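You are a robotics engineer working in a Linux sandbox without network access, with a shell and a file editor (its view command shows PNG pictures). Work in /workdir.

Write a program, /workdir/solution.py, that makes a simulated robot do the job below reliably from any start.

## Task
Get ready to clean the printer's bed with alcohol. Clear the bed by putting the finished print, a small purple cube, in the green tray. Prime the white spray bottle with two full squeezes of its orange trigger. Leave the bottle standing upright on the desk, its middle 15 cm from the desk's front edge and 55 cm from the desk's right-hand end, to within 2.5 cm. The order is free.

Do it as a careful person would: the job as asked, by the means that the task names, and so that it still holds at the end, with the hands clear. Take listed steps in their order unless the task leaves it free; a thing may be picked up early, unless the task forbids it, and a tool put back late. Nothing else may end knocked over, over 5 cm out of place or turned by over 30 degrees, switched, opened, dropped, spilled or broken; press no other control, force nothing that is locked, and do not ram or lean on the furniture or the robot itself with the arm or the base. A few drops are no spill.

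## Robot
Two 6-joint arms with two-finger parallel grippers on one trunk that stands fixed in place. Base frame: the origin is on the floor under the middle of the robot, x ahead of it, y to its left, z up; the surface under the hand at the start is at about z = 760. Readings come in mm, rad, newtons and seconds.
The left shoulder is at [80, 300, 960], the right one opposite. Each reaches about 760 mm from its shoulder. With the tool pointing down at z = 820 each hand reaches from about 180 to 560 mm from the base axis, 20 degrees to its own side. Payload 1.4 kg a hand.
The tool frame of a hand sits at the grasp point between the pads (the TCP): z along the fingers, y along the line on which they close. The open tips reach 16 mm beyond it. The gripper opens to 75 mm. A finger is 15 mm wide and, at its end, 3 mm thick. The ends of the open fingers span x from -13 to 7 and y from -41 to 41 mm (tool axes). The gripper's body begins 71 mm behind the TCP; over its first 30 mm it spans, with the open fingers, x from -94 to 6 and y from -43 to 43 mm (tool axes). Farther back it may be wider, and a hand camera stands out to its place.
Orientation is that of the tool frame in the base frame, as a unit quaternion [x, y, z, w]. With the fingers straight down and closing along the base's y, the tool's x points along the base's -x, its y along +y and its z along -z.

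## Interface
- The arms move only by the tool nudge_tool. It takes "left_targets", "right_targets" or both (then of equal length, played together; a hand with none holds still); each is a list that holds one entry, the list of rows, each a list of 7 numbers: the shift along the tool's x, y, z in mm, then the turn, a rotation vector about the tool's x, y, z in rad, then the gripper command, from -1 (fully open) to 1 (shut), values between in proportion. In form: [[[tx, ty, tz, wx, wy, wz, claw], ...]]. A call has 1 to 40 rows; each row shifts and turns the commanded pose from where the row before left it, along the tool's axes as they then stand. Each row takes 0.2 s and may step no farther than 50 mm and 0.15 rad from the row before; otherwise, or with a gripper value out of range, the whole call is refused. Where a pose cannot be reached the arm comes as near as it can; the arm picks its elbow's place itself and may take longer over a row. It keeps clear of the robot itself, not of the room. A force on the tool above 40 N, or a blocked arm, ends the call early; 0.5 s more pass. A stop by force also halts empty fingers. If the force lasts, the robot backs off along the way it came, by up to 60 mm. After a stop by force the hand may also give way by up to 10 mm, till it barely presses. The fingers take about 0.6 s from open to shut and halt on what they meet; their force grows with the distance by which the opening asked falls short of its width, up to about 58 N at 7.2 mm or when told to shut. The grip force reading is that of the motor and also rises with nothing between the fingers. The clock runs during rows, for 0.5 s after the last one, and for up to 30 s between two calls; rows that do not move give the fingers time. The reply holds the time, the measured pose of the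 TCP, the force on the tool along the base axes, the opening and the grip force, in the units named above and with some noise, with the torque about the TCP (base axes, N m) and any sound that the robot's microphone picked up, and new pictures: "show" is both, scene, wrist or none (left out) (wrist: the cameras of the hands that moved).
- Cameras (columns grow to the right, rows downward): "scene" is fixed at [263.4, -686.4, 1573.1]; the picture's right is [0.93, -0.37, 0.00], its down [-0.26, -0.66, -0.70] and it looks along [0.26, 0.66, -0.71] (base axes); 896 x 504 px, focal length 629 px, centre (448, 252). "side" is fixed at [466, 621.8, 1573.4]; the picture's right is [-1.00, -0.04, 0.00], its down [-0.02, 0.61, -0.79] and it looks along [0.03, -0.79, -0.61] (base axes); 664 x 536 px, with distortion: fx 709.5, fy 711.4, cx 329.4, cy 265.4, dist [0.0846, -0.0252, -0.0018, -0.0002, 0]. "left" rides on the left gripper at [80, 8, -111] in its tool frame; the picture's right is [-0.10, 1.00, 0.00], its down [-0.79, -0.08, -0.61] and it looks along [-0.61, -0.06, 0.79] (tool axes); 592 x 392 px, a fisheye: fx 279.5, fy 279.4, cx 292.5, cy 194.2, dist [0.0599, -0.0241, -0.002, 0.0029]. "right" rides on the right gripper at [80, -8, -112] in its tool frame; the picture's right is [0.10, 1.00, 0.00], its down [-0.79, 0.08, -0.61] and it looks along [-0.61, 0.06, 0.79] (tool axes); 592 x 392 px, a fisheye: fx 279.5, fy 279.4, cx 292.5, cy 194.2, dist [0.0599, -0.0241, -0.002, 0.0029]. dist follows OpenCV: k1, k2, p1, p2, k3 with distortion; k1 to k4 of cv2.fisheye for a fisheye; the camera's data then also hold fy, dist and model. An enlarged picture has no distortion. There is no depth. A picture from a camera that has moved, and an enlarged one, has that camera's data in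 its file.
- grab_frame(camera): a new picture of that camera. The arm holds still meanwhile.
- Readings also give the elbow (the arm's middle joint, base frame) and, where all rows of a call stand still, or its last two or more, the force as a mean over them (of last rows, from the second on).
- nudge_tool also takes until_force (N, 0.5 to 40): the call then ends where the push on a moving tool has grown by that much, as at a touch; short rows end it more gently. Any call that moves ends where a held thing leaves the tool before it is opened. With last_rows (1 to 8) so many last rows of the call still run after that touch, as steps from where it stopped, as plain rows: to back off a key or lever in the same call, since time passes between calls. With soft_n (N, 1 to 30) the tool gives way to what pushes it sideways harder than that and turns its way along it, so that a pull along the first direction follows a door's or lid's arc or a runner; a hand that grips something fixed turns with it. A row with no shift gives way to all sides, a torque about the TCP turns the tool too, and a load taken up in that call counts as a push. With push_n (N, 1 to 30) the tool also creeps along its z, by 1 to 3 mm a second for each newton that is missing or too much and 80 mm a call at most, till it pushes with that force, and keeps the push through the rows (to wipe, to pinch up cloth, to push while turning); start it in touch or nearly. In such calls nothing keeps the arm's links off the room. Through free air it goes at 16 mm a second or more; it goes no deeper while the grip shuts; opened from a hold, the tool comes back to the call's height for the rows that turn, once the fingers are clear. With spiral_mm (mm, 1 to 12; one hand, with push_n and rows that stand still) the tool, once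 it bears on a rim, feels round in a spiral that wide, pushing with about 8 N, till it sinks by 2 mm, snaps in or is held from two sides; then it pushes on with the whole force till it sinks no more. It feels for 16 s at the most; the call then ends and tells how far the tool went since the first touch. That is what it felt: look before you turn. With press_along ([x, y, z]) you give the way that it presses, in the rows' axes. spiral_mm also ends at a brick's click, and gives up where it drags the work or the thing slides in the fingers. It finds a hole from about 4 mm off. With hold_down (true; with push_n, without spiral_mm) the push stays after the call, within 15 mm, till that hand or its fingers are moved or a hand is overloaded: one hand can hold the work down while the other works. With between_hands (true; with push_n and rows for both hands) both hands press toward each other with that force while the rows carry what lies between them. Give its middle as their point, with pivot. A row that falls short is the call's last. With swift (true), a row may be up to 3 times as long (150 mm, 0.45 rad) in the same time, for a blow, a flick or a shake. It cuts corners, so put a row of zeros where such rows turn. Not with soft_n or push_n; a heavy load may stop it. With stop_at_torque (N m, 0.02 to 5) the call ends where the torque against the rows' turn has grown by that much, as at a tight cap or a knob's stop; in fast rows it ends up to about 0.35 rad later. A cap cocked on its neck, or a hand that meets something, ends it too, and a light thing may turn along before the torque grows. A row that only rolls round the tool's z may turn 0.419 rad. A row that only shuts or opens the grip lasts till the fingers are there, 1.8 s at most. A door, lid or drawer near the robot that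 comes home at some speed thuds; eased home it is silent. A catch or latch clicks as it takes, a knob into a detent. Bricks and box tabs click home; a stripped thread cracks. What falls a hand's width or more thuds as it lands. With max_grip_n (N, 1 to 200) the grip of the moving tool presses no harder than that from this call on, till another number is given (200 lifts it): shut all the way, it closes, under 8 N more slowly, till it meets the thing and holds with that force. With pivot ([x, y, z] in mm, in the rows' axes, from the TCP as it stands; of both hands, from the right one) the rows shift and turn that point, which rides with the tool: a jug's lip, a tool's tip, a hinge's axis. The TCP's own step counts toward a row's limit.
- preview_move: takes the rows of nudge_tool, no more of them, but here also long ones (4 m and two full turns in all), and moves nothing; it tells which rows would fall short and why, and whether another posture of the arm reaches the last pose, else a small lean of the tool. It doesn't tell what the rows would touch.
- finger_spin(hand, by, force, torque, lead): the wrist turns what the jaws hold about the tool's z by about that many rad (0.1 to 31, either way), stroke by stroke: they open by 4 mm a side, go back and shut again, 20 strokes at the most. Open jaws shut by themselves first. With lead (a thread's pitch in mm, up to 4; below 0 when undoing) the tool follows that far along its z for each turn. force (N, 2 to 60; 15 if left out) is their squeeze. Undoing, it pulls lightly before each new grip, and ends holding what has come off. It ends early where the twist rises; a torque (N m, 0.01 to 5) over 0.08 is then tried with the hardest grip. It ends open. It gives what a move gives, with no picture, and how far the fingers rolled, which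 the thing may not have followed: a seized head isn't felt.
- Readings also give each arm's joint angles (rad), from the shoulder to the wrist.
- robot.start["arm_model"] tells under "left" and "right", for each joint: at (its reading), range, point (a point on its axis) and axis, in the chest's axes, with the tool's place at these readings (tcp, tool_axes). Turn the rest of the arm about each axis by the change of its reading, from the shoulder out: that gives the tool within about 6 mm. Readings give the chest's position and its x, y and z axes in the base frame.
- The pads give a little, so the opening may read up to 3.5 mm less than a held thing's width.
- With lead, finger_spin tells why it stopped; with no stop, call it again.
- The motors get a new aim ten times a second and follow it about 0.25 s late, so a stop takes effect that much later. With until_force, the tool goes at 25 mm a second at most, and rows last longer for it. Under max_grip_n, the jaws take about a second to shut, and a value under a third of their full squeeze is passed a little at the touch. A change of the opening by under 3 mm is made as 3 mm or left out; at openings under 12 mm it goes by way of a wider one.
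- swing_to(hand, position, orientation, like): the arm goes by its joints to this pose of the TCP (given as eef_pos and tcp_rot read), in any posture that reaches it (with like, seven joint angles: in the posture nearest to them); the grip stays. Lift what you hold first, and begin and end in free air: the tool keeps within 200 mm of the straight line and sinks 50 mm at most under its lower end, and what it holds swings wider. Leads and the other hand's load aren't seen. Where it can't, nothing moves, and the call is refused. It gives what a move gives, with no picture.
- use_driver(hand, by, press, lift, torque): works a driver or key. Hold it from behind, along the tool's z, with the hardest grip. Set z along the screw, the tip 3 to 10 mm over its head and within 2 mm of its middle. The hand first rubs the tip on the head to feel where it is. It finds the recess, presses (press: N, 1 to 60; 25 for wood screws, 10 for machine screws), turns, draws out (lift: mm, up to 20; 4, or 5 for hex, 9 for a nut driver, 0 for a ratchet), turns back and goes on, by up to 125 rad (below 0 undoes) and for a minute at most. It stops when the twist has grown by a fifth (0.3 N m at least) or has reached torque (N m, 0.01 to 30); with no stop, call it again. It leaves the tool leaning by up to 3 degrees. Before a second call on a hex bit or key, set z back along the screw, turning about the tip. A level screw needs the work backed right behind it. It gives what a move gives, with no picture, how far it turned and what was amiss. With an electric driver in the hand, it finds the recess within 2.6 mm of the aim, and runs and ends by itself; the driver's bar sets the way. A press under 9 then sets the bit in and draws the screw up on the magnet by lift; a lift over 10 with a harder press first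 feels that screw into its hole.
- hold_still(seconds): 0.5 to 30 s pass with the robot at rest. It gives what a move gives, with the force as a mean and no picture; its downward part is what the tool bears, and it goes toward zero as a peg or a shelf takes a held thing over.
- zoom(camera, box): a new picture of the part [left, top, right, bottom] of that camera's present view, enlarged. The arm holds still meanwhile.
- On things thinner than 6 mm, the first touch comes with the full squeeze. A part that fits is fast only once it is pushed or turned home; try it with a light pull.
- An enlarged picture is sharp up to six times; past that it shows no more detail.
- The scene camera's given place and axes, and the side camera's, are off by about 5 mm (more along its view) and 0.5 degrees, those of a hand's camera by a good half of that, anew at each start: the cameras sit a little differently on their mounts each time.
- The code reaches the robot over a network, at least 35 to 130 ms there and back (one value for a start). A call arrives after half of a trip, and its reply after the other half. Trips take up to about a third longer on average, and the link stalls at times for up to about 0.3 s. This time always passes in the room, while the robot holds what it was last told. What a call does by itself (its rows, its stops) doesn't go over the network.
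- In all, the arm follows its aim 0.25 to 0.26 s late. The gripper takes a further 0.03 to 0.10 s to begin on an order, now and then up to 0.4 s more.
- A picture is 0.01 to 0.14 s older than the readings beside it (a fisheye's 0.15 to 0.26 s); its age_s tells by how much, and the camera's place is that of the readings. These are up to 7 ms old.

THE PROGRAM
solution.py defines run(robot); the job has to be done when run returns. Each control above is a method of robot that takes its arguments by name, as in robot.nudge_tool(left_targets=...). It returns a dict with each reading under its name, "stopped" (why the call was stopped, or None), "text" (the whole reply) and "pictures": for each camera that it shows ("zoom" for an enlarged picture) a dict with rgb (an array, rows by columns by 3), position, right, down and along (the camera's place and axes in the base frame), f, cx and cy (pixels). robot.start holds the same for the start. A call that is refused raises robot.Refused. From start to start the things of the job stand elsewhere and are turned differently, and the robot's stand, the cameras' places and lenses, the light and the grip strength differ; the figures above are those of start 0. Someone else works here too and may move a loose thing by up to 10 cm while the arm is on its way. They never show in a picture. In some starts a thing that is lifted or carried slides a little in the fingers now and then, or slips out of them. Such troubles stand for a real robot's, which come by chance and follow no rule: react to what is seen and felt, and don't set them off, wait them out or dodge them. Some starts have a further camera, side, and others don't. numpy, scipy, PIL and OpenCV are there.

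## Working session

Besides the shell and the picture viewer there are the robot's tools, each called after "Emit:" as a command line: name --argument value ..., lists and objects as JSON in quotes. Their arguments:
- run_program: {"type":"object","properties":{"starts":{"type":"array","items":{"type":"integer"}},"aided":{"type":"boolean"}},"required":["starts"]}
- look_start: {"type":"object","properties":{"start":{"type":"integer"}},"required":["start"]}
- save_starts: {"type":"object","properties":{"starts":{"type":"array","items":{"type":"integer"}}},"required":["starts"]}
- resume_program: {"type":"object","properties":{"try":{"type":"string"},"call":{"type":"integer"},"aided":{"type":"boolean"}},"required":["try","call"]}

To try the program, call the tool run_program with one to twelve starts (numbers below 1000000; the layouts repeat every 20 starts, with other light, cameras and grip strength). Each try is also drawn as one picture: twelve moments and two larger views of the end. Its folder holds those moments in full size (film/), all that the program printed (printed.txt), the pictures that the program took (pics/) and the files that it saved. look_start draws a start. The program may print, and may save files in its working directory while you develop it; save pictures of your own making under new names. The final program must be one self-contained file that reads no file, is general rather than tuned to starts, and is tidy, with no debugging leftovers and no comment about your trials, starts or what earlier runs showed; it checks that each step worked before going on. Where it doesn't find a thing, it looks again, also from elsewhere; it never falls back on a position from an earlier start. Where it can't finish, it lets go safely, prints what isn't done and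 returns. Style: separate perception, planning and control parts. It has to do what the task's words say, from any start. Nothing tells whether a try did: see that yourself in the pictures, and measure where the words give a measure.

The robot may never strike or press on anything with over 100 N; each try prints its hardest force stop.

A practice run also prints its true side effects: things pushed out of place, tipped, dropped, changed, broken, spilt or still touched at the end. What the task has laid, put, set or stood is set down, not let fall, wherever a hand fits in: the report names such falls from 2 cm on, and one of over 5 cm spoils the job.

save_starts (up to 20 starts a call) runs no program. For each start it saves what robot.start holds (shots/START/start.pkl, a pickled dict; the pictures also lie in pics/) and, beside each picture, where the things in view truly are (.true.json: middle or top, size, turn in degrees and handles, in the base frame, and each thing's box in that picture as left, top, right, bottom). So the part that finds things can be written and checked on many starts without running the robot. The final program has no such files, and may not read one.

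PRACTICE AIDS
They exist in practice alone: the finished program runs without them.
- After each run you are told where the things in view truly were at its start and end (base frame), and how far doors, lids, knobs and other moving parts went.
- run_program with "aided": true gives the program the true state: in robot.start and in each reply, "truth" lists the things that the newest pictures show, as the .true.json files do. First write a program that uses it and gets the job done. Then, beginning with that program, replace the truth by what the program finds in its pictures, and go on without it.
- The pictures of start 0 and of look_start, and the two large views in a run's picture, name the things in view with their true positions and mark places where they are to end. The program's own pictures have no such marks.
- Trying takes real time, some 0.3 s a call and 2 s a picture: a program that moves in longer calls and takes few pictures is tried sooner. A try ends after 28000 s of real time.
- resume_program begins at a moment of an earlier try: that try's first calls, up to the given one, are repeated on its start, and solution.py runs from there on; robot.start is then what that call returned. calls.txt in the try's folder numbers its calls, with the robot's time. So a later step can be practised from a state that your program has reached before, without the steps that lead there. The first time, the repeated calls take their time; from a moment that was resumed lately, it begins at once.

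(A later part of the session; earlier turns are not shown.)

```bash
cd /workdir && cat src/a_head.py
```

```text
"""Clear the printer's bed, stand the spray bottle in its place and prime it.

Lengths are in mm and angles in rad, in the robot's base frame unless stated.
The parts below are: shapes, perception, planning, control and the job itself.
"""
from contextlib import contextmanager, suppress
from dataclasses import dataclass, replace
from typing import Callable, NamedTuple

import cv2
import numpy as np
from scipy import ndimage
from scipy.linalg import sqrtm
from scipy.spatial import ConvexHull
from scipy.spatial.transform import Rotation

DEG = np.pi / 180
UP = np.array([0.0, 0.0, 1.0])

DESK_Z, DESK_THICKNESS = 760.0, 26.0
GOAL_FROM_FRONT, GOAL_FROM_RIGHT, GOAL_TOLERANCE = 150.0, 550.0, 25.0
SQUEEZES = 2


class Setback(Exception):
    """A step did not go as planned and has to be begun anew. It uses up so much of the step's patience."""
    cost = 1


class LostHold(Setback):
    """The robot has stopped because what it held has left the fingers."""


class Missing(Setback):
    """A thing was not found although it was looked for all over the desk."""
    cost = 4


# =============================================================================
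# Shapes: the sizes of the things and of the hand, as convex parts
# =============================================================================

def turn(vector):
    return cv2.Rodrigues(np.asarray(vector, float))[0]


def turn_vector(matrix):
    return Rotation.from_matrix(matrix).as_rotvec()


def unit(vectors):
    return vectors / (np.linalg.norm(vectors, axis=-1, keepdims=True) + 1e-12)


def wrap(angle, period=2 * np.pi):
    return (angle + period / 2) % period - period / 2


def grid(*axes):
    return np.stack(np.meshgrid(*axes, indexing="ij"), -1).reshape(-1, len(axes)).astype(float)


def lathe(*rings):
    """Corners of an upright body from its rings: height, middle's x, half length, half width."""
    a = np.linspace(0, 2 * np.pi, 24, endpoint=False)
    return np.vstack([np.c_[x + rx * np.cos(a), ry * np.sin(a), np.full(24, z)] for z, x, rx, ry in rings])


def plate(profile, half_width):
    """Corners of a plate from its profile in x and z."""
    return np.array([(x, side * half_width, z) for x, z in profile for side in (-1, 1)], float)


def rounded_rectangle(halves, radius, height):
    a = np.linspace(0, np.pi / 2, 4)
    arc = halves - radius + radius * np.c_[np.cos(a), np.sin(a)]
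    return np.array([(*(corner * signs), height) for corner in arc for signs in grid((-1, 1), (-1, 1))])


class Pose(NamedTuple):
    """A place and axes (as columns) of the tool, or a row of such."""
    place: np.ndarray
    axes: np.ndarray

    def moved(self, shift):
        return Pose(self.place + shift, self.axes)

    def to_world(self, points):
        return self.place[..., None, :] + np.atleast_2d(points) @ np.swapaxes(self.axes, -1, -2)

    def to_own(self, point):
        return (point - self.place) @ self.axes


class Part:
    """A convex piece of one colour. Its weight says how far its outline is trusted."""

    def __init__(self, corners, colour=None, weight=1.0):
        self.corners, self.colour, self.weight = np.asarray(corners, float), colour, weight
        self.planes = np.unique(ConvexHull(self.corners).equations.round(6), axis=0)

    def entry(self, eye, rays, pad=0.0):
        """How far each ray runs before it enters the part; infinite where it misses."""
        slope = rays @ self.planes[:, :3].T + 1e-12
        reach = (pad - self.planes[:, 3] - self.planes[:, :3] @ eye) / slope
        near = np.where(slope < 0, reach, 0).max(-1)
        far = np.where(slope > 0, reach, np.inf).min(-1)
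        return np.where(near < far, near, np.inf)

    def rim(self, eye, spacing):
        """Points along the outline as seen from the eye, and their outward normals."""
        axis = unit(self.corners.mean(0) - eye)
        first = unit(np.cross(axis, [0.36, 0.48, 0.8]))
        seen = (self.corners - eye) @ np.c_[first, np.cross(axis, first), axis]
        flat = 1000 * seen[:, :2] / np.maximum(seen[:, 2:], 1.0)
        order = cv2.convexHull(flat.astype(np.float32), returnPoints=False).ravel()
        starts = self.corners[order]
        sides = np.roll(starts, -1, 0) - starts
        normals = unit(np.cross(sides, starts - eye))
        normals *= -np.sign(normals @ axis)[:, None]
        lengths = np.linalg.norm(np.cross(sides, unit(starts + sides / 2 - eye)), axis=1)
        ends = np.cumsum(lengths)
        along = np.arange(spacing / 2, ends[-1], spacing)
        side = np.searchsorted(ends, along)
        share = 1 - (ends[side] - along) / lengths[side]
        return starts[side] + share[:, None] * sides[side], normals[side]


@dataclass(frozen=True)
class Shape:
    """Parts, and the spacing of points along their outline."""
    parts: tuple
    spacing: float

    def outline(self, eye):
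        """Visible outline points in the shape's own frame: places, normals, colours, weights."""
        found = []
        for part in self.parts:
            if not part.weight:
                continue
            points, normals = part.rim(eye, self.spacing)
            rays = unit(points + 0.8 * normals - eye)
            ranges = np.linalg.norm(points - eye, axis=1)
            keep = np.ones(len(points), bool)
            for other in self.parts:
                if other is not part:
                    entry = other.entry(eye, rays)
                    keep &= np.isinf(entry) if other.colour == part.colour else entry > ranges - 1
            count = keep.sum()
            found.append((points[keep], normals[keep], np.full(count, part.colour), np.full(count, part.weight)))
        return [np.concatenate(column) for column in zip(*found)]


@dataclass(frozen=True)
class Edges:
    """Straight edges of furniture that stands square to the robot: start, end and count of points.

    Seen from above, the colour lies to the right of each edge.
    """
    colour: int
    lines: tuple

    def outline(self, eye):
        points = np.vstack([np.linspace(*line) for line in self.lines])
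        ways = np.vstack([[np.subtract(end, start)] * count for start, end, count in self.lines])
        return points, unit(np.cross(ways, points - eye)), np.full(len(points), self.colour), np.ones(len(points))


@dataclass(frozen=True)
class Thing:
    """A shape standing upright: the middle of its foot, its turn, the height of what it
    stands on, and the share of its outline that a picture bore out."""
    shape: Shape | Edges
    place: np.ndarray
    yaw: float = 0.0
    level: float = DESK_Z
    match: float = 0.0

    @property
    def axes(self):
        return turn(self.yaw * UP)

    def to_world(self, points):
        return self.place + np.asarray(points, float) @ self.axes.T

    def to_own(self, points):
        return (np.asarray(points, float) - self.place) @ self.axes


PURPLE, GREEN, ORANGE, WHITE, WOOD, DARK = range(6)

# From the desk's front right corner: the lower edge of its top's front face, and its right-hand end.
DESK = Edges(WOOD, (((0, 20, -DESK_THICKNESS), (0, 740, -DESK_THICKNESS), 90), ((330, 0, 0), (10, 0, 0), 54)))

CUBE_SIZE = 20.0
CUBE = Shape((Part(grid((-10, 10), (-10, 10), (0, CUBE_SIZE)), PURPLE),), 1.2)

TRAY_HALF, TRAY_RIM, TRAY_FLOOR, TRAY_WALL = np.array([100.0, 85.0]), 30.0, 4.0, 4.0
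TRAY_PARTS_TOP = 40.0
TRAY_CORNERS = np.vstack([rounded_rectangle(TRAY_HALF - 2.2, 7, 0), rounded_rectangle(TRAY_HALF - 0.2, 8, TRAY_RIM)])
TRAY = Shape((Part(TRAY_CORNERS, GREEN),), 5.0)

BED_HALF, BED_LIP, BED_Z = np.array([120.0, 117.5]), 12.0, DESK_Z + 148
BED_CORNERS = np.array([(0.3, -1, 0), (-1, -1, 0), (-1, 1, 0), (0.3, 1, 0)]) * [*BED_HALF, 0]
BED = Edges(DARK, tuple(zip(BED_CORNERS, BED_CORNERS[1:], (26, 40, 26))))

# The bottle's x runs from its axis toward the nozzle.
BOTTLE_HEIGHT, BOTTLE_MIDDLE = 225.0, np.array([7.0, 0.0, 0.0])
COLLAR_RADIUS, COLLAR_Z = 16.5, 173.0
TRIGGER_PIVOT, TRIGGER_FRONT, TRIGGER_STROKE = np.array([36.5, 0.0, 203.0]), 47.0, 20 * DEG
BOTTLE_TRUNK = (
    Part(lathe((164, 0, 16.5, 16.5), (182, 0, 16.5, 16.5)), ORANGE),
    Part(lathe((182, 0, 11, 11), (195, 0, 11, 11)), ORANGE),
    Part(lathe((134, -0.5, 14, 14), (164, -0.5, 14, 14)), WHITE, 0.5),
    Part(lathe((0, -3, 33, 23.5), (6, -3.5, 41.5, 26.5), (79.5, -2.5, 41.5, 26.5), (91, -2.5, 38, 25),
               (138, -0.5, 14, 14)), WHITE, 0.5),
)
BOTTLE_HEAD = (
    Part(plate([(45, 207), (59, 207), (59, 221), (45, 221)], 7.7), ORANGE),
    Part(plate([(-16.5, 193), (12, 195), (45, 204), (45, 223.5), (43.5, 225), (-18, 225), (-29, 219.5)], 11), WHITE, 0.5),
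    Part(plate([(-39.5, 188), (-34, 182.7), (-16.5, 193), (-29, 219.5)], 11), WHITE, 0.5),
)
TRIGGER = (
    plate([(32, 201), (41.4, 201), (47, 175), (41, 175)], 6.5),
    plate([(41, 175), (47, 175), (43.4, 156), (38.7, 156)], 6.5),
)


def trigger_parts(pulled):
    swing = turn([0, pulled, 0])
    return tuple(Part(TRIGGER_PIVOT + (piece - TRIGGER_PIVOT) @ swing.T, ORANGE) for piece in TRIGGER)


BOTTLE = Shape(BOTTLE_TRUNK + BOTTLE_HEAD + trigger_parts(0.0), 2.5)

FULL_OPENING = 75.0
CAMERA_IN_TOOL, CAMERA_TILT = np.array([80.0, 0.0, -111.0]), 37.7 * DEG
# Sections of a finger in the tool's frame: z, the x of its slanted edge, its thickness.
FINGER_SECTIONS = ((16, -5.5, 3), (-12, -30, 7), (-33, -50, 16), (-45, -65, 22), (-55, -95, 27), (-72, -95, 27))
FINGER_BACK = 6.5
# Points on the side of the gripper's body that faces its camera, and the tint that it commonly shows.
GRIPPER_PATCH, GRIPPER_TINT = grid([6], np.arange(-24, 25, 2), np.arange(-94, -73)), np.array([1.05, 1.0, 0.92])
# A finger's inner and outer edge as its hand's camera sees them; y counts from the pad.
FINGER_EDGES = (((-7.6, -0.1, 11.2), (-18.1, -0.1, -0.8), (-40.0, 1.5, -24.8)),
                ((7.9, 2.0, 11.2), (7.9, 6.4, -13.5), (7.9, 19.4, -44.8)))


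def hand_parts(opening):
    """The fingers and the gripper's body in the tool's frame."""
    parts = [Part(grid((-97, 6), (-48, 48), (-100, -68))), Part(grid((-73, -15), (-29, 29), (-200, -100)))]
    for side in (-1, 1):
        for sections in (FINGER_SECTIONS[:3], FINGER_SECTIONS[2:]):
            parts.append(Part([(x, side * (opening / 2 + y), z) for z, edge, thick in sections
                               for x in (FINGER_BACK, edge) for y in (0, thick)]))
    return parts


def hand_spheres(opening):
    """Spheres that cover the hand, as middle and radius in the tool's frame: the fingers' and the rest."""
    depths, edges, thicknesses = np.array(FINGER_SECTIONS[::-1], float).T
    fingers = []
    for z in np.arange(14, -60, -9):
        edge, thick = np.interp(z, depths, edges), np.interp(z, depths, thicknesses)
        for x, side in grid(np.linspace(edge + thick / 2, FINGER_BACK - thick / 2, 3), (-1, 1)):
            fingers.append((x, side * (opening + thick) / 2, z, 0.6 * thick))
    body = grid((-80, -45, -11), (-31, 0, 31), [-85], [20])
    wrist = np.vstack([grid([-44], [0], (-125, -165, -205), [32]), [-108, 0, -170, 42]])
    camera = np.vstack([grid((15, 35, 55), [0], [-116], [12]), grid([84], (-8, 8), [-121], [18])])
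    return np.array(fingers), np.vstack([body, wrist, camera])
```

```bash
cd /workdir && cat src/d_control.py
```

```text
# =============================================================================
# Control: move one arm, work its gripper and look through its camera
# =============================================================================

# Friction lets each joint rest this far behind its command, whichever way it last turned.
JOINT_PLAY = np.array([2.5, 11.0, 7.0, 6.0, 4.0, 3.0]) / 1000
JOINT_STIFFNESS = np.array([80.0, 80.0, 80.0, 10.0, 10.0, 10.0])
MOST_SAG, MOST_LOAD, MOST_MISS, EMPTY_OPENING = 0.04, 14.0, 35.0, 10.0


class Arm:
    """One arm, with its latest readings and the offsets of its joints that its pictures have shown.

    The offsets turn the hand far more than they shift it, at least where it stands at the start.
    The joints are soft, so their command has four parts: the angles wanted, a lead that takes up
    their play, the bend that a load (N) gives them, and the sag, which is what else the readings show.
    """

    def __init__(self, robot, side):
        self.robot, self.side = robot, side
        self.reach = Reach(robot.start["arm_model"][side], np.array(robot.start["chest position"]))
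        self.belief, self.mount, self.gains, self.claw, self.clicks = Belief(), None, None, -1.0, 0
        self._note(robot.start)
        self.command, self.lead, self.load = self.angles, np.zeros(6), 0.0
        self.modes = self.reach.modes(self.reading) * HAND_DOUBT
        self._view(robot.start["pictures"][side])

    def _note(self, reply):
        turned = Rotation.from_quat(reply[f"{self.side}_tcp_rot"]).as_matrix()
        self.reading = Pose(np.array(reply[f"{self.side}_eef_pos"], float), turned)
        self.angles, self.opening = self.reach.angles(self.reading), reply[f"{self.side}_gripper_width"]
        self.joints = reply[f"{self.side}_joint angles"]
        self.clicks += "click" in str(reply.get("heard"))

    def _swing(self):
        """Send the command as a pose, not as steps."""
        place, axes = self.reach.pose(self.command)
        reply = self.robot.swing_to(hand=self.side, position=place.tolist(), like=self.joints,
                                    orientation=Rotation.from_matrix(axes).as_quat().tolist())
        self._note(reply)
        return reply

    def _give_up(self, reason):
        """The robot has not kept to the command: set it to where the arm now is, and begin the step anew."""
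        self.command, self.lead, self.load = self.angles.clip(*self.reach.limits.T), np.zeros(6), 0.0
        with suppress(self.robot.Refused):
            self._swing()
        raise (LostHold if "left the tool" in reason else Setback)(f"the {self.side} arm was {reason}")

    def _view(self, picture):
        angles = self.angles
        carrier = Carrier(self.reading, lambda offsets: self.reach.pose(angles + self.modes @ offsets), self.opening)
        if self.gains is None:
            self.gains = find_gains(View(picture, carrier))
        if self.mount is None:
            self.mount = find_mount(View(picture, carrier))
        return View(picture, carrier, self.belief, np.zeros(3) if self.mount is None else self.mount, self.gains)

    def _play(self, rows, **options):
        """Run the rows; gives the last reply."""
        for first in range(0, len(rows), 40):
            batch = [[float(value) for value in row] for row in rows[first:first + 40]]
            reply = self.robot.nudge_tool(**{f"{self.side}_targets": [batch]}, **options)
            self._note(reply)
            if reply["stopped"] or "out of reach" in reply["text"]:
                self._give_up(reply["stopped"] or "at the end of its reach")
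        return reply

    def _still(self, count):
        return [[0, 0, 0, 0, 0, 0, self.claw]] * count

    def _wait(self, **options):
        """Hold still until the arm has stopped swinging; gives the last reply."""
        for _ in range(4):
            before = self.reading
            reply = self._play(self._still(1), **options)
            if distance(before, self.reading) < 2.5:
                break
        return reply

    def _bend(self, angles):
        return self.load * self.reach.levers(angles) / JOINT_STIFFNESS

    def _aim(self, angles, pose, sag):
        """Set the command that takes the joints from these angles to the pose; gives their angles there."""
        step = self.reach.angles(pose) - self.offsets - angles
        step[(np.abs(step) < 0.002 + 0.15 * JOINT_PLAY) & (step * self.lead <= 0)] = 0
        angles, self.lead = angles + step, np.where(step == 0, self.lead, JOINT_PLAY * np.sign(step))
        self.command = (angles + self.lead + sag + self._bend(angles)).clip(*self.reach.limits.T)
        return angles

    def _follow(self, poses, sag):
        """Go through the poses, while the allowance for sag changes to that given."""
        angles, rows = self.angles, []
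        for pose, allowance in zip(poses, np.linspace(self.sag, sag, len(poses) + 1)[1:]):
            before = self.reach.pose(self.command)
            angles = self._aim(angles, pose, allowance)
            after = self.reach.pose(self.command)
            shift, swing = before.to_own(after.place), turn_vector(before.axes.T @ after.axes)
            parts = 1 + int(max(np.linalg.norm(shift) / 45, np.linalg.norm(swing) / 0.14))
            stops = between(before, after, np.linspace(0, 1, parts + 1))
            rows += [[*(b - a) @ axes, *swing / parts, self.claw] for a, b, axes in zip(stops.place, stops.place[1:], stops.axes)]
        self._play(rows)

    @property
    def offsets(self):
        return self.modes @ self.belief.offsets

    @property
    def pose(self):
        return self.reach.pose(self.angles + self.offsets)

    @property
    def sag(self):
        return (self.command - self.lead - self._bend(self.angles) - self.angles).clip(-MOST_SAG, MOST_SAG)

    def margin(self, poses):
        return self.reach.margin(poses, self.offsets)

    def miss(self, pose):
        return distance(self.pose, pose, 100.0)

    def move(self, *points, speed=120.0, sag=None):
        """Go through the poses in straight lines, at that speed in mm a second.

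        A touch falsifies the sag, so a move away from one is given the sag as it was in free air.
        """
        poses = []
        for start, end in zip((self.pose,) + points, points):
            count = 2 + int(distance(start, end) / min(0.2 * speed, 20))
            poses += map(Pose, *between(start, end, np.arange(1, count + 1) / count))
        self._follow(poses, self.sag if sag is None else sag)
        if self.miss(points[-1]) > 5:
            self._wait()
        if self.miss(points[-1]) > MOST_MISS:
            raise Setback(f"the {self.side} hand did not get to its place")

    def settle(self, pose, tolerance):
        """Take out what the soft joints leave over of a move to this pose, as long as that gets on."""
        last = np.inf
        while tolerance < self.miss(pose) < 0.7 * last:
            last = self.miss(pose)
            self.move(pose, speed=80.0)

    def hop(self, pose, sag, load):
        """One short step with a load. The arm then trails so far that rows would count as blocked."""
        self.load = load
        self._aim(self.angles, pose, sag)
        try:
            stopped = self._swing()["stopped"]
        except self.robot.Refused:
            stopped = "at the end of its reach"
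        if stopped:
            self._give_up(stopped)

    def take_weight(self, sag):
        """Bear more and more of what the hand holds, until it comes off its support."""
        start = self.pose
        while self.pose.place[2] < start.place[2] + 6:
            if self.load > MOST_LOAD:
                raise Setback("a thing does not come off the desk")
            self.hop(start.moved(9 * UP), sag, self.load + (0.7 if self.load else 2.5))

    def give_weight(self, pose, sag):
        """Sink to the pose and hand the load over to what is below. Fingers that have lost it stay up."""
        if self.opening < EMPTY_OPENING:
            pose, self.load = self.pose, 0.0
        for load in np.linspace(self.load, 0, 6)[1:]:
            self.hop(pose, sag, load)

    def set_opening(self, opening, steps=1):
        """Move the fingers there. A trigger that gives way may read as a lost hold; they then go on."""
        claws = np.linspace(1 - 2 * self.opening / FULL_OPENING, 1 - 2 * opening / FULL_OPENING, steps + 1)[1:].clip(-1, 1)
        self.claw = claws[-1]
        try:
            self._play([[0, 0, 0, 0, 0, 0, claw] for claw in claws] + self._still(1), max_grip_n=200)
        except LostHold:
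            self._play(self._still(2), max_grip_n=200)

    def let_go(self, opening):
        """Open the fingers. A setback must not leave that half done."""
        with suppress(Setback):
            return self.set_opening(opening, steps=3)
        self.set_opening(opening)

    def grip(self, force):
        """Shut the fingers with that force."""
        self.claw = 1.0
        self._play(self._still(3), max_grip_n=force)

    def look(self):
        return self._view(self._wait(show="wrist")["pictures"][self.side])

    def zoom(self, view, points):
        """An enlarged picture of the part of the last view that holds these points."""
        pixels = view.project(points)
        box = np.clip([pixels.min(0) - 12, pixels.max(0) + 12], 0, view.size).astype(int)
        return self._view(self.robot.zoom(camera=self.side, box=box.ravel().tolist())["pictures"]["zoom"])
```

```bash
cd /workdir && cat src/e_job.py
```

```text
# =============================================================================
# The job
# =============================================================================

CUBE_GRIP, BOTTLE_GRIP, NARROW_OPENING = 25.0, 40.0, 14.0
# The fingers just touch the trigger, then press it home with half and with full force.
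TOUCH_OPENING, PRESS_OPENING, HOME_OPENING = 63.0, 48.5, 45.0
# The trigger's stop holds the fingers this far apart. If they get nearer, it is sliding off them.
STOP_OPENINGS = (50.3, 52.6)
NEAR_GOAL = 0.4 * GOAL_TOLERANCE
PATIENCE = 8


class Job:
    """The right hand moves the cube and surveys the desk; the left hand works the bottle.

    A step returns True once it has seen that its part is done, and is run again until then.
    """

    def __init__(self, robot):
        self.robot, self.world = robot, World()
        self.left, self.right = Arm(robot, "left"), Arm(robot, "right")
        self.fixed_cameras = [name for name in ("scene", "side") if name in robot.start["pictures"]]
        self.cube_grasp, self.cube_home, self.cube_tries, self.squeezes = None, None, [], 0

    def attempt(self, step):
        patience = PATIENCE
        while patience > 0:
            try:
                if step():
                    return True
                patience -= 1
            except (Setback, self.robot.Refused, np.linalg.LinAlgError) as setback:
                print(f"Setback: {setback}.")
                patience -= getattr(setback, "cost", 1)
                for arm in self.left, self.right:
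                    arm.belief = Belief(arm.belief.offsets)
        return False

    # ---- getting about and looking ----

    def travel(self, arm, pose):
        if distance(arm.pose, pose) > 12:
            arm.move(*plan_path(self.world, arm, pose))

    def raise_hands(self):
        for arm in self.left, self.right:
            rest = rest_pose(self.world, arm)
            arm.move(arm.pose.moved(min(100, rest.place[2] - arm.pose.place[2]) * UP), rest)
        return True

    def rest(self):
        for arm in self.left, self.right:
            self.travel(arm, rest_pose(self.world, arm))
        return True

    def see(self, arm, finder):
        """Look through the hand's camera; a find also tells how the hand truly lies."""
        view = arm.look()
        thing = finder(view)
        if thing:
            arm.belief = view.belief
        return view, thing

    def magnify(self, arm, view, thing):
        """Measure a thing more finely in an enlarged part of the last view."""
        view = arm.zoom(view, thing.to_world(np.vstack([part.corners for part in thing.shape.parts])))
        finer = track(view, thing) if thing.shape is CUBE else refit(view, thing)
        arm.belief = view.belief
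        return view, finer or thing

    def see_again(self, arm, name, measure=refit, limit=15.0):
        """Another look at a thing that was just measured; it must still be in its place."""
        thing = getattr(self.world, name)
        view, seen = self.see(arm, lambda view: measure(view, thing))
        if seen and seen.shape is CUBE:
            _, seen = self.magnify(arm, view, seen)
        if seen:
            self.world.note(**{name: seen})
        if not seen or change(thing, seen) > limit:
            raise Setback(f"the {name} has moved as the hand came near")
        return getattr(self.world, name)

    def fixed_views(self):
        for name in self.fixed_cameras:
            yield View(self.robot.grab_frame(camera=name)["pictures"][name])

    def sightings(self, arm, known, finder):
        """Where a thing may be: as last known, as seen from here, from the fixed cameras and from all over the desk."""
        yield known
        yield seek(arm.look(), finder)
        yield from map(finder, self.fixed_views())
        for spot in search_spots(arm):
            self.travel(arm, plan_vantage(self.world, arm, spot, 420, 55 * DEG))
            yield seek(arm.look(), finder)

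    def inspect(self, arm, known, finder, name):
        """Measure a thing from near by; where it shows badly, look again from another height."""
        for thing in self.sightings(arm, known, finder):
            for steeper, least in (0, 0.7), (15 * DEG, 0.6), (-10 * DEG, 0.5):
                if not thing or not arm.reach.covers(thing.place):
                    break
                target, span, slope = best_view(thing)
                self.travel(arm, plan_vantage(self.world, arm, target, span, slope + steeper))
                view = arm.look()
                thing = seek(view, finder)
                if thing and thing.match > least:
                    arm.belief = view.belief
                    return view, thing
        raise Missing(f"the {name} was not found within reach")

    def overview(self):
        """Measure the desk's corner, the tray and the bottle in one picture; gives those that it shows."""
        arm = self.right
        self.rest()
        arm.set_opening(NARROW_OPENING)
        for shift in (0, 0, 0), (-20, -50, -20), (50, 30, -20):
            self.travel(arm, rest_pose(self.world, arm).moved(shift))
            _, found = self.see(arm, lambda view: survey(view, self.world.bottle))
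            self.world.note(**found)
            if "desk" in found:
                return found
        raise Setback("the desk's corner and the tray were not found")

    def get_bearings(self):
        self.overview()
        if not self.world.bottle:
            self.world.bottle = next(filter(None, map(find_bottle, self.fixed_views())), None)
        return True

    # ---- the cube ----

    def holds_cube(self):
        return self.right.claw > 0.9 and 0.6 * CUBE_SIZE < self.right.opening < 1.5 * CUBE_SIZE

    def inspect_tray(self):
        """Measure the tray from above; gives an enlarged view of it."""
        view, tray = self.magnify(self.right, *self.inspect(self.right, self.world.tray, find_tray, "tray"))
        self.world.note(tray=tray)
        return view

    def inspect_cube(self):
        finder = find_cube if self.world.bed else lambda view: find_cube(view, [BED_Z])
        view, cube = self.inspect(self.right, self.world.cube, finder, "cube")
        if cube.level == BED_Z:
            cube, self.world.bed = fit(view, [cube, find_bed(view, cube)], 12.0)
            self.right.belief = view.belief
        self.world.note(cube=self.magnify(self.right, view, cube)[1])

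    def pick_cube(self):
        arm, rough = self.right, self.world.cube
        failed = [grasp for cube, grasp in self.cube_tries if change(cube, rough) < 15]
        self.cube_grasp = grasp = plan_cube_grasp(self.world, arm, rough, failed)
        self.cube_tries.append((rough, grasp))
        height = hover_height(grasp.pose(rough), rough.level)
        self.travel(arm, hovering(grasp.pose(rough), height))
        cube = self.see_again(arm, "cube", track, 20.0)
        sag = arm.sag
        try:
            arm.move(hovering(grasp.pose(cube), height - CUBE_HOVER / 2), speed=80.0)
            cube = self.see_again(arm, "cube")
            arm.move(grasp.pose(cube), speed=50.0)
            arm.settle(grasp.pose(cube), 5.0)
            if arm.miss(grasp.pose(cube)) > 9:
                raise Setback("the hand does not get down to the cube")
            arm.grip(CUBE_GRIP)
            if not self.holds_cube():
                arm.let_go(FULL_OPENING)
                raise Setback("the cube was missed")
            self.cube_home, self.world.cube = arm.pose, None
        finally:
            arm.move(hovering(grasp.pose(cube)), speed=80.0, sag=sag)

    def set_cube_down(self, pose):
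        arm, sag = self.right, self.right.sag
        try:
            arm.move(hovering(pose, 12), speed=60.0)
            arm.move(pose, speed=40.0)
            arm.settle(pose, 8.0)
            arm.let_go(RELEASE_OPENING)
        finally:
            arm.move(hovering(pose), speed=80.0, sag=sag)

    def put_cube(self):
        arm, world = self.right, self.world
        drop = plan_cube_drop(world, arm, self.cube_grasp)
        self.travel(arm, hovering(drop.pose(world.tray)))
        if not self.holds_cube():
            raise Setback("the cube has slipped from the fingers")
        self.see_again(arm, "tray", track, 28.0)
        arm.move(hovering(drop.pose(world.tray), 0.7 * CUBE_HOVER), speed=60.0)
        self.see_again(arm, "tray")
        self.set_cube_down(drop.pose(world.tray))

    def clear_bed(self):
        if self.holds_cube():
            self.inspect_tray()
        else:
            self.right.set_opening(FULL_OPENING)
            view = self.inspect_tray()
            if shows_cube_in(view, self.world.tray):
                return True
            self.world.tray_room = map_tray(view, self.world.tray)
            self.inspect_cube()
            self.pick_cube()
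        self.put_cube()
        return False

    def free_hand(self):
        """Put the cube back where it was taken from, if it is still held."""
        if self.holds_cube():
            self.travel(self.right, hovering(self.cube_home))
            self.set_cube_down(self.cube_home)
        return True

    # ---- the bottle ----

    @contextmanager
    def round_neck(self, hold, places=()):
        """Bring the left hand's open fingers round the bottle's neck, and take them away again."""
        arm, world = self.left, self.world
        arm.set_opening(hold.opening)
        world.bottle = rough = self.inspect(arm, world.bottle, find_bottle, "bottle")[1]
        grasp = plan_neck_grasp(world, arm, hold, [rough.place, *places])
        first, *others = stand_offs(arm, grasp.pose(rough))
        self.travel(arm, backed_off(grasp.pose(rough), first))
        self.see_again(arm, "bottle", track, 40.0)
        sag = arm.sag
        try:
            for back in others:
                arm.move(backed_off(grasp.pose(world.bottle), back), speed=80.0)
                self.see_again(arm, "bottle")
            arm.settle(backed_off(grasp.pose(world.bottle), others[-1]), 4.5)
            arm.move(grasp.pose(world.bottle), speed=50.0)
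            arm.settle(grasp.pose(world.bottle), 4.0)
            yield grasp
        finally:
            arm.let_go(hold.opening)
            arm.move(backed_off(arm.pose, BOTTLE_STAND_OFFS[1] + 10), speed=60.0, sag=sag)

    def centre_on_neck(self, grasp):
        """A squeeze makes the bottle creep toward one finger, which would drag it along on the way out."""
        self.see_again(self.left, "bottle", refit_between_fingers)
        self.left.settle(grasp.pose(self.world.bottle), 3.5)

    def squeeze(self):
        """Pull the trigger once and let it spring back. Gives whether it clicked and came to its stop."""
        arm, clicks, (least, most) = self.left, self.left.clicks, STOP_OPENINGS
        try:
            arm.set_opening(TOUCH_OPENING)
            arm.set_opening(PRESS_OPENING, steps=3)
            if arm.opening > least:
                arm.set_opening(HOME_OPENING)
        finally:
            full = arm.clicks > clicks and least < arm.opening < most
            self.squeezes += full
        arm.set_opening(TOUCH_OPENING, steps=3)
        arm.set_opening(FULL_OPENING)
        return full

    def prime_bottle(self):
        if self.squeezes < SQUEEZES:
            with self.round_neck(SQUEEZE) as grasp:
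                self.centre_on_neck(grasp)
                while self.squeezes < SQUEEZES:
                    full = self.squeeze()
                    self.centre_on_neck(grasp)
                    if not full:
                        raise Setback("the trigger did not go all the way")
        return True

    def carry_bottle(self, surveyed):
        """Carry the bottle to the goal. The way is best known from the picture that showed both."""
        arm, world = self.left, self.world
        with self.round_neck(CARRY, [world.goal]):
            bottle = world.bottle
            unmoved = surveyed and np.linalg.norm(surveyed.place - bottle.place) < 35
            shift = world.way_to_goal(surveyed if unmoved else bottle)
            lift = carry_height(world, bottle.place + shift) * UP
            sag = arm.sag
            arm.grip(BOTTLE_GRIP)
            start = arm.pose
            if abs(arm.opening - 2 * COLLAR_RADIUS) > 9:
                raise Setback("the bottle was missed")
            try:
                arm.take_weight(sag)
                width = arm.opening
                for pose in hops(arm.pose, start.moved(lift), start.moved(lift + shift), start.moved(7 * UP + shift)):
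                    arm.hop(pose, arm.sag, arm.load)
                    if abs(arm.opening - width) > 1.0 or arm.pose.place[2] > pose.place[2] + 18:
                        raise Setback("the bottle has slipped in the fingers")
            finally:
                shift = (arm.pose.place - start.place) * [1, 1, 0]
                world.bottle = replace(bottle, place=bottle.place + shift)
                arm.give_weight(start.moved(shift), sag)

    def place_bottle(self):
        bottle = self.overview().get("bottle")
        if bottle and np.linalg.norm(self.world.way_to_goal(bottle)) < NEAR_GOAL:
            return True
        self.carry_bottle(bottle)
        return False


def run(robot):
    job = Job(robot)
    job.attempt(job.raise_hands)
    job.attempt(job.get_bearings)
    job.attempt(job.clear_bed)
    job.attempt(job.free_hand)
    job.attempt(job.rest)
    primed = job.attempt(job.prime_bottle)
    placed = job.attempt(job.place_bottle)
    cleared = job.attempt(job.clear_bed)
    job.attempt(job.free_hand)
    job.attempt(job.rest)
    parts = {"the cube is not in the tray": cleared, "the bottle is not primed": primed,
             "the bottle does not stand in its place": placed}
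    undone = [part for part, done in parts.items() if not done]
    print(f"Not done: {'; '.join(undone)}." if undone else "The job is done.")
```

```bash
cd /workdir && cat src/b_percep.py | head -290
```

```text
# =============================================================================
# Perception: find the things in pictures by fitting their outlines
# =============================================================================

# How far a hand, and a fixed camera, commonly lie turned and shifted from their readings.
HAND_DOUBT, FIXED_DOUBT = np.repeat([4.5 * DEG, 8.0], 3), np.repeat([0.5 * DEG, 7.0], 3)
# The share of that doubt which no picture takes away, and by how many doubts a picture may surprise.
LASTING_DOUBT, MOST_DOUBTS = np.repeat([0.22, 0.45], 3), 4.5
# How far the desk's edges may seem to run aslant while the hand's turn is in doubt.
EDGE_SLOPES = np.arange(-0.24, 0.241, 0.004)


class Belief(NamedTuple):
    """The six offsets of a camera's carrier, in units of their first doubt, and their likely changes as columns."""
    offsets: np.ndarray = np.zeros(6)
    spread: np.ndarray = np.eye(6)

    def updated(self, step, covariance):
        """After a step, and with the covariance left over, both in units of the spread."""
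        left = np.sqrt(1 - LASTING_DOUBT ** 2)[:, None] * self.spread
        return Belief(self.offsets + self.spread @ step, sqrtm(left @ covariance @ left.T + np.diag(LASTING_DOUBT ** 2)))


class Carrier(NamedTuple):
    """What a camera rides on: its pose as read, its true pose for given offsets and, for a hand, its opening."""
    reading: Pose
    true_pose: Callable
    opening: float | None = None


def fixed_carrier(picture):
    def true_pose(offsets):
        twist, shift = np.split(offsets * FIXED_DOUBT, 2)
        return Pose(picture["position"] + shift, turn(twist))

    return Carrier(true_pose(np.zeros(6)), true_pose)


class View:
    """A picture with its camera model. Fitting things to it also corrects the belief about its carrier."""

    def __init__(self, picture, carrier=None, belief=Belief(), mount=np.zeros(3), gains=np.ones(3)):
        self.rgb = (picture["rgb"] * gains).astype(np.float32)
        self.size = np.array(self.rgb.shape[1::-1])
        self.focal = np.array([picture["f"], picture.get("fy", picture["f"])], float)
        self.centre = np.array([picture["cx"], picture["cy"]], float) - 0.5
        self.fisheye = picture.get("model") == "fisheye"
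        self.dist = np.array(picture.get("dist", np.zeros(5)), float)
        self.maps = colour_maps(self.rgb)
        self.carrier = carrier or fixed_carrier(picture)
        reading = self.carrier.reading
        axes = Rotation.from_matrix(np.c_[picture["right"], picture["down"], picture["along"]]).as_matrix()
        self.camera = Pose(reading.to_own(np.array(picture["position"])) + mount, reading.axes.T @ axes)
        self.believe(belief)

    def believe(self, belief):
        self.belief, self.pose = belief, self.carrier.true_pose(belief.offsets)
        self.eye = self.pose.to_world(self.camera.place)[0]

    def height_doubt(self, points):
        """How far off in height points may be that were placed by this view."""
        own = self.pose.to_own(points)
        moved = [self.carrier.true_pose(self.belief.offsets + change).to_world(own) for change in self.belief.spread.T]
        return np.linalg.norm((moved - points)[..., 2], axis=0)

    def project(self, points, pose=None):
        seen = self.camera.to_own((pose or self.pose).to_own(points))
        if self.fisheye:
            across = np.hypot(seen[..., :1], seen[..., 1:2]) + 1e-9
            angle = np.minimum(np.arctan2(across, seen[..., 2:]), 1.6)
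            flat = seen[..., :2] / across * angle * self._stretch(angle ** 2)
        else:
            flat = np.clip(seen[..., :2] / np.maximum(seen[..., 2:], 1e-3), -9, 9)
            flat = flat * self._stretch(np.minimum((flat ** 2).sum(-1, keepdims=True), 1.5))
        return flat * self.focal + self.centre

    def _stretch(self, square):
        terms = self.dist if self.fisheye else self.dist[[0, 1, 4]]
        return np.polyval(np.r_[terms[::-1], 1], square)

    def rays(self, pixels):
        flat = (np.asarray(pixels, float) - self.centre) / self.focal
        bent = np.linalg.norm(flat, axis=-1, keepdims=True) + 1e-9
        straight = bent
        for _ in range(10):
            straight = bent / self._stretch(straight ** 2)
        angle = straight if self.fisheye else np.arctan(straight)
        seen = np.concatenate([flat / bent * np.sin(angle), np.cos(angle)], -1)
        return seen @ (self.pose.axes @ self.camera.axes).T

    def on_level(self, pixels, height):
        """Where the pixels' rays meet a level plane."""
        rays = self.rays(pixels)
        return self.eye + rays * (height - self.eye[2]) / np.minimum(rays[..., 2:], -1e-3)

    def in_frame(self, pixels, border=2):
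        inside = ((pixels >= border) & (pixels < self.size - 1 - border)).all(-1)
        if self.fisheye:
            inside &= np.linalg.norm((pixels - self.centre) / self.focal, axis=-1) < 1.08
        return inside

    def shows(self, points):
        """Whether the points lie in the picture and not behind the camera's own hand."""
        shown = self.in_frame(self.project(points))
        if self.carrier.opening is not None:
            rays = unit(points - self.eye) @ self.pose.axes
            for part in hand_parts(self.carrier.opening):
                shown &= np.isinf(part.entry(self.camera.place, rays, pad=2.5))
        return shown

    def scale(self, point):
        """Pixels per mm at that point."""
        ray = unit(point - self.eye)
        first = unit(np.cross(ray, [0.36, 0.48, 0.8]))
        steps = self.project(point + np.array([first, np.cross(ray, first)])) - self.project(point)
        return float(np.linalg.norm(steps, axis=1).mean())

    def colour_at(self, pixels, colours):
        cols, rows = np.moveaxis(np.clip(np.rint(pixels), 0, self.size - 1).astype(int), -1, 0)
        return self.maps[colours, rows, cols]

    def rgb_at(self, pixels):
        spots = pixels.reshape(len(pixels), -1, 2).astype(np.float32)
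        values = cv2.remap(self.rgb, spots, None, cv2.INTER_LINEAR, borderMode=cv2.BORDER_REPLICATE)
        return values.reshape(*pixels.shape[:-1], 3)


def likeness(rgb):
    """How much each colour shows, from log ratios so that the light's strength drops out.

    A step of about one is a plain edge of that colour.
    """
    r, g, b = np.moveaxis(np.log(rgb + 10), -1, 0)
    return np.stack([
        np.clip(np.minimum(r - g + 0.08, 0.6 * (b - g)), 0.02, 0.3) / 0.2,
        np.clip(g - np.maximum(r, b), -0.05, 0.3) / 0.25,
        np.clip(np.minimum(r - b, 4 * (r - g) + 0.2), 0.2, 1.8) / 0.5,
        np.minimum(np.minimum(r, g), b) / 0.4,
        (r + g) / 0.4,
        -np.maximum(r, g) / 0.5,
    ])


def colour_maps(rgb):
    return likeness(cv2.GaussianBlur(rgb, (0, 0), 0.8))


def visible_outline(view, thing):
    points, normals, colours, weights = thing.shape.outline(thing.to_own(view.eye))
    shown = view.shows(thing.to_world(points))
    return points[shown], normals[shown], colours[shown], weights[shown], weights.sum()


def contrast(view, thing, places, gap):
    """For each place, how well the thing's outline there parts its colours from the surround."""
    points, normals, colours, weights = thing.shape.outline(thing.to_own(view.eye))
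    sides = np.stack([points - gap * normals, points + gap * normals]) @ thing.axes.T
    pixels = view.project(np.asarray(places)[:, None, None] + sides)
    values = view.colour_at(pixels, colours)
    steps = np.clip(values[:, 0] - values[:, 1], -0.5, 1) * view.in_frame(pixels).all(1)
    return steps @ weights / weights.sum()


def trace_edges(view, points, normals, colours, reach):
    """Search across the outline for its edge. Gives pixels, pixel normals and edge strengths."""
    pixels = view.project(points)
    along = unit(view.project(points + 0.3 * unit(np.cross(normals, points - view.eye))) - pixels)
    across = along[:, ::-1] * [1, -1]
    across *= np.sign(((view.project(points + 0.3 * normals) - pixels) * across).sum(1))[:, None]
    step = max(0.5, reach / 24)
    offsets = step * np.arange(-np.ceil(reach / step) - 6, np.ceil(reach / step) + 7)
    lanes = pixels[:, None, None] + offsets[:, None, None] * across[:, None, None]
    lanes = lanes + np.array([-1.2, 0, 1.2])[:, None] * along[:, None, None]
    rgb = view.rgb_at(lanes).mean(2)
    rows = np.arange(len(points))
    fall = -ndimage.gaussian_filter1d(likeness(rgb)[colours, rows], 2.2, axis=1, order=1, mode="nearest") * 5.5
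    fall *= view.in_frame(lanes[:, :, 1], 1)
    best = 6 + np.argmax((fall * (1 - 0.5 * (offsets / reach) ** 2))[:, 6:-6], axis=1)
    near = best[:, None] + np.arange(-4, 5)
    change = np.gradient(rgb, axis=1)[rows[:, None], near]
    pull = np.maximum((change * change.sum(1, keepdims=True)).sum(-1), 0) ** 2 + 1e-9
    found = (offsets[near] * pull).sum(1) / pull.sum(1)
    return pixels + found[:, None] * across, across, fall[rows, best]


def edge_weights(strength):
    return np.clip(strength / 0.3 - 0.3, 0, 1)


def solve_robustly(residuals, start, prior, doubt, weights, width):
    """Gauss-Newton with Cauchy weights on the residuals and a Gaussian prior on the values.

    Gives the values and, in units of their doubts, their covariance.
    """
    values = start.copy()
    for _ in range(6):
        now = residuals(values)
        slopes = np.array([(residuals(values + 1e-3 * d * e) - now) / 1e-3
                           for d, e in zip(doubt, np.eye(len(values)))]).T
        trust = weights / (1 + (now / width) ** 2) / (2 * width) ** 2
        normal = slopes.T @ (trust[:, None] * slopes) + np.eye(len(values))
        values -= doubt * np.linalg.solve(normal, slopes.T @ (trust * now) + (values - prior) / doubt)
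    return values, np.linalg.inv(normal)


def fit(view, things, reach):
    """Fit the things, and the view's belief, to the edges within reach (mm) of their outlines."""
    belief = view.belief
    values, prior, doubt = np.zeros(6), np.zeros(6), np.ones(6)
    for thing in things:
        square = isinstance(thing.shape, Edges)
        values = np.r_[values, thing.place, thing.yaw]
        prior = np.r_[prior, thing.place[:2], thing.level, 0 if square else thing.yaw]
        doubt = np.r_[doubt, 60, 60, 0.3, (0.7 if square else 15) * DEG]

    def posed(trial):
        return [replace(t, place=v[:3], yaw=v[3]) for t, v in zip(things, trial[6:].reshape(-1, 4))]

    def residuals(trial):
        world = np.vstack([t.to_world(own) for t, own in zip(posed(trial), samples)])
        pose = view.carrier.true_pose(belief.offsets + belief.spread @ trial[:6])
        return ((view.project(world, pose) - targets) * across).sum(1)

    for share in (1, 0.7, 0.45, 0.25, 0.12, 0.06):
        samples, traced, totals = [], [], []
        for thing in posed(values):
            points, normals, colours, weights, total = visible_outline(view, thing)
            if len(points) < 8:
                return [replace(t, match=0.0) for t in things]
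            world = thing.to_world(points)
            scale = view.scale(world.mean(0))
            pixels = max(3.0, reach * share * scale)
            found, normal, strength = trace_edges(view, world, normals @ thing.axes.T, colours, pixels)
            samples.append(points)
            totals.append(max(weights.sum(), 0.4 * total))
            traced.append((found, normal, weights * edge_weights(strength),
                           np.full(len(points), max(0.6, pixels / 5, 0.35 * scale))))
        targets, across, weights, widths = (np.concatenate(column) for column in zip(*traced))
        values, covariance = solve_robustly(residuals, values, prior, doubt, weights, widths)
        view.believe(belief.updated(values[:6], covariance[:6, :6]))
    hits = np.split(weights * (np.abs(residuals(values)) < 2 * widths), np.cumsum([len(s) for s in samples])[:-1])
    return [replace(t, match=float(hit.sum() / total)) for t, hit, total in zip(posed(values), hits, totals)]


def best_guess(view, guesses, gap):
    """Of (thing, places) pairs, the thing at the place where it stands out most, and how much."""
    best = (None, -1.0)
    for thing, places in guesses:
        scores = contrast(view, thing, places, gap)
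        if scores.max() > best[1]:
            best = (replace(thing, place=places[scores.argmax()]), float(scores.max()))
    return best


def best_fit(view, things, reach, least, merit=lambda thing: 1.0):
    """Fit each guess by itself and keep the best that is good enough, with its belief. Its merit scales its match."""
    before, best = view.belief, (least, None, view.belief)
    for thing in things:
        view.believe(before)
        fitted, = fit(view, [thing], reach)
        fitted = replace(fitted, match=fitted.match * merit(fitted))
        surprise = np.linalg.norm(np.linalg.solve(before.spread, view.belief.offsets - before.offsets))
        if fitted.match > best[0] and surprise < MOST_DOUBTS:
            best = (fitted.match, fitted, view.belief)
    view.believe(best[2])
    return best[1]


def spots_on_ray(view, pixel, height, ranges):
    """Those spots along a pixel's ray that may lie at that height, within the arms' reach."""
    spots = view.eye + ranges[:, None] * view.rays(pixel)
    near = np.abs(spots[:, 2] - height) < 10 + 3 * view.height_doubt(spots)
    return spots[near & (spots[:, 0] > 250) & (spots[:, 0] < 900) & (np.abs(spots[:, 1]) < 600)]


def colour_peaks(view, colour, count):
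    """Pixels in the middle of patches that stand out in that colour, at any size."""
    peaks, image = [], view.maps[colour]
    for size in 1, 2, 4, 8:
        small = cv2.resize(image, None, fx=1 / size, fy=1 / size, interpolation=cv2.INTER_AREA)
        blobs = cv2.GaussianBlur(small, (0, 0), 2.5) - cv2.GaussianBlur(small, (0, 0), 7)
        rows, cols = np.nonzero((blobs == ndimage.maximum_filter(blobs, 7)) & (blobs > 0.12))
        peaks += [(blobs[r, c], (np.array([c, r]) + 0.5) * size - 0.5, size) for r, c in zip(rows, cols)]
    return [peak[1:] for peak in sorted(peaks, key=lambda peak: -peak[0])[:count]]


def find_gains(view):
    """Factors for red, green and blue that take out a hand camera's colour cast, by the grey of its gripper."""
    seen = view.rgb_at(view.project(view.pose.to_world(GRIPPER_PATCH))).mean(0) + 1
    return GRIPPER_TINT * seen[1] / seen
```

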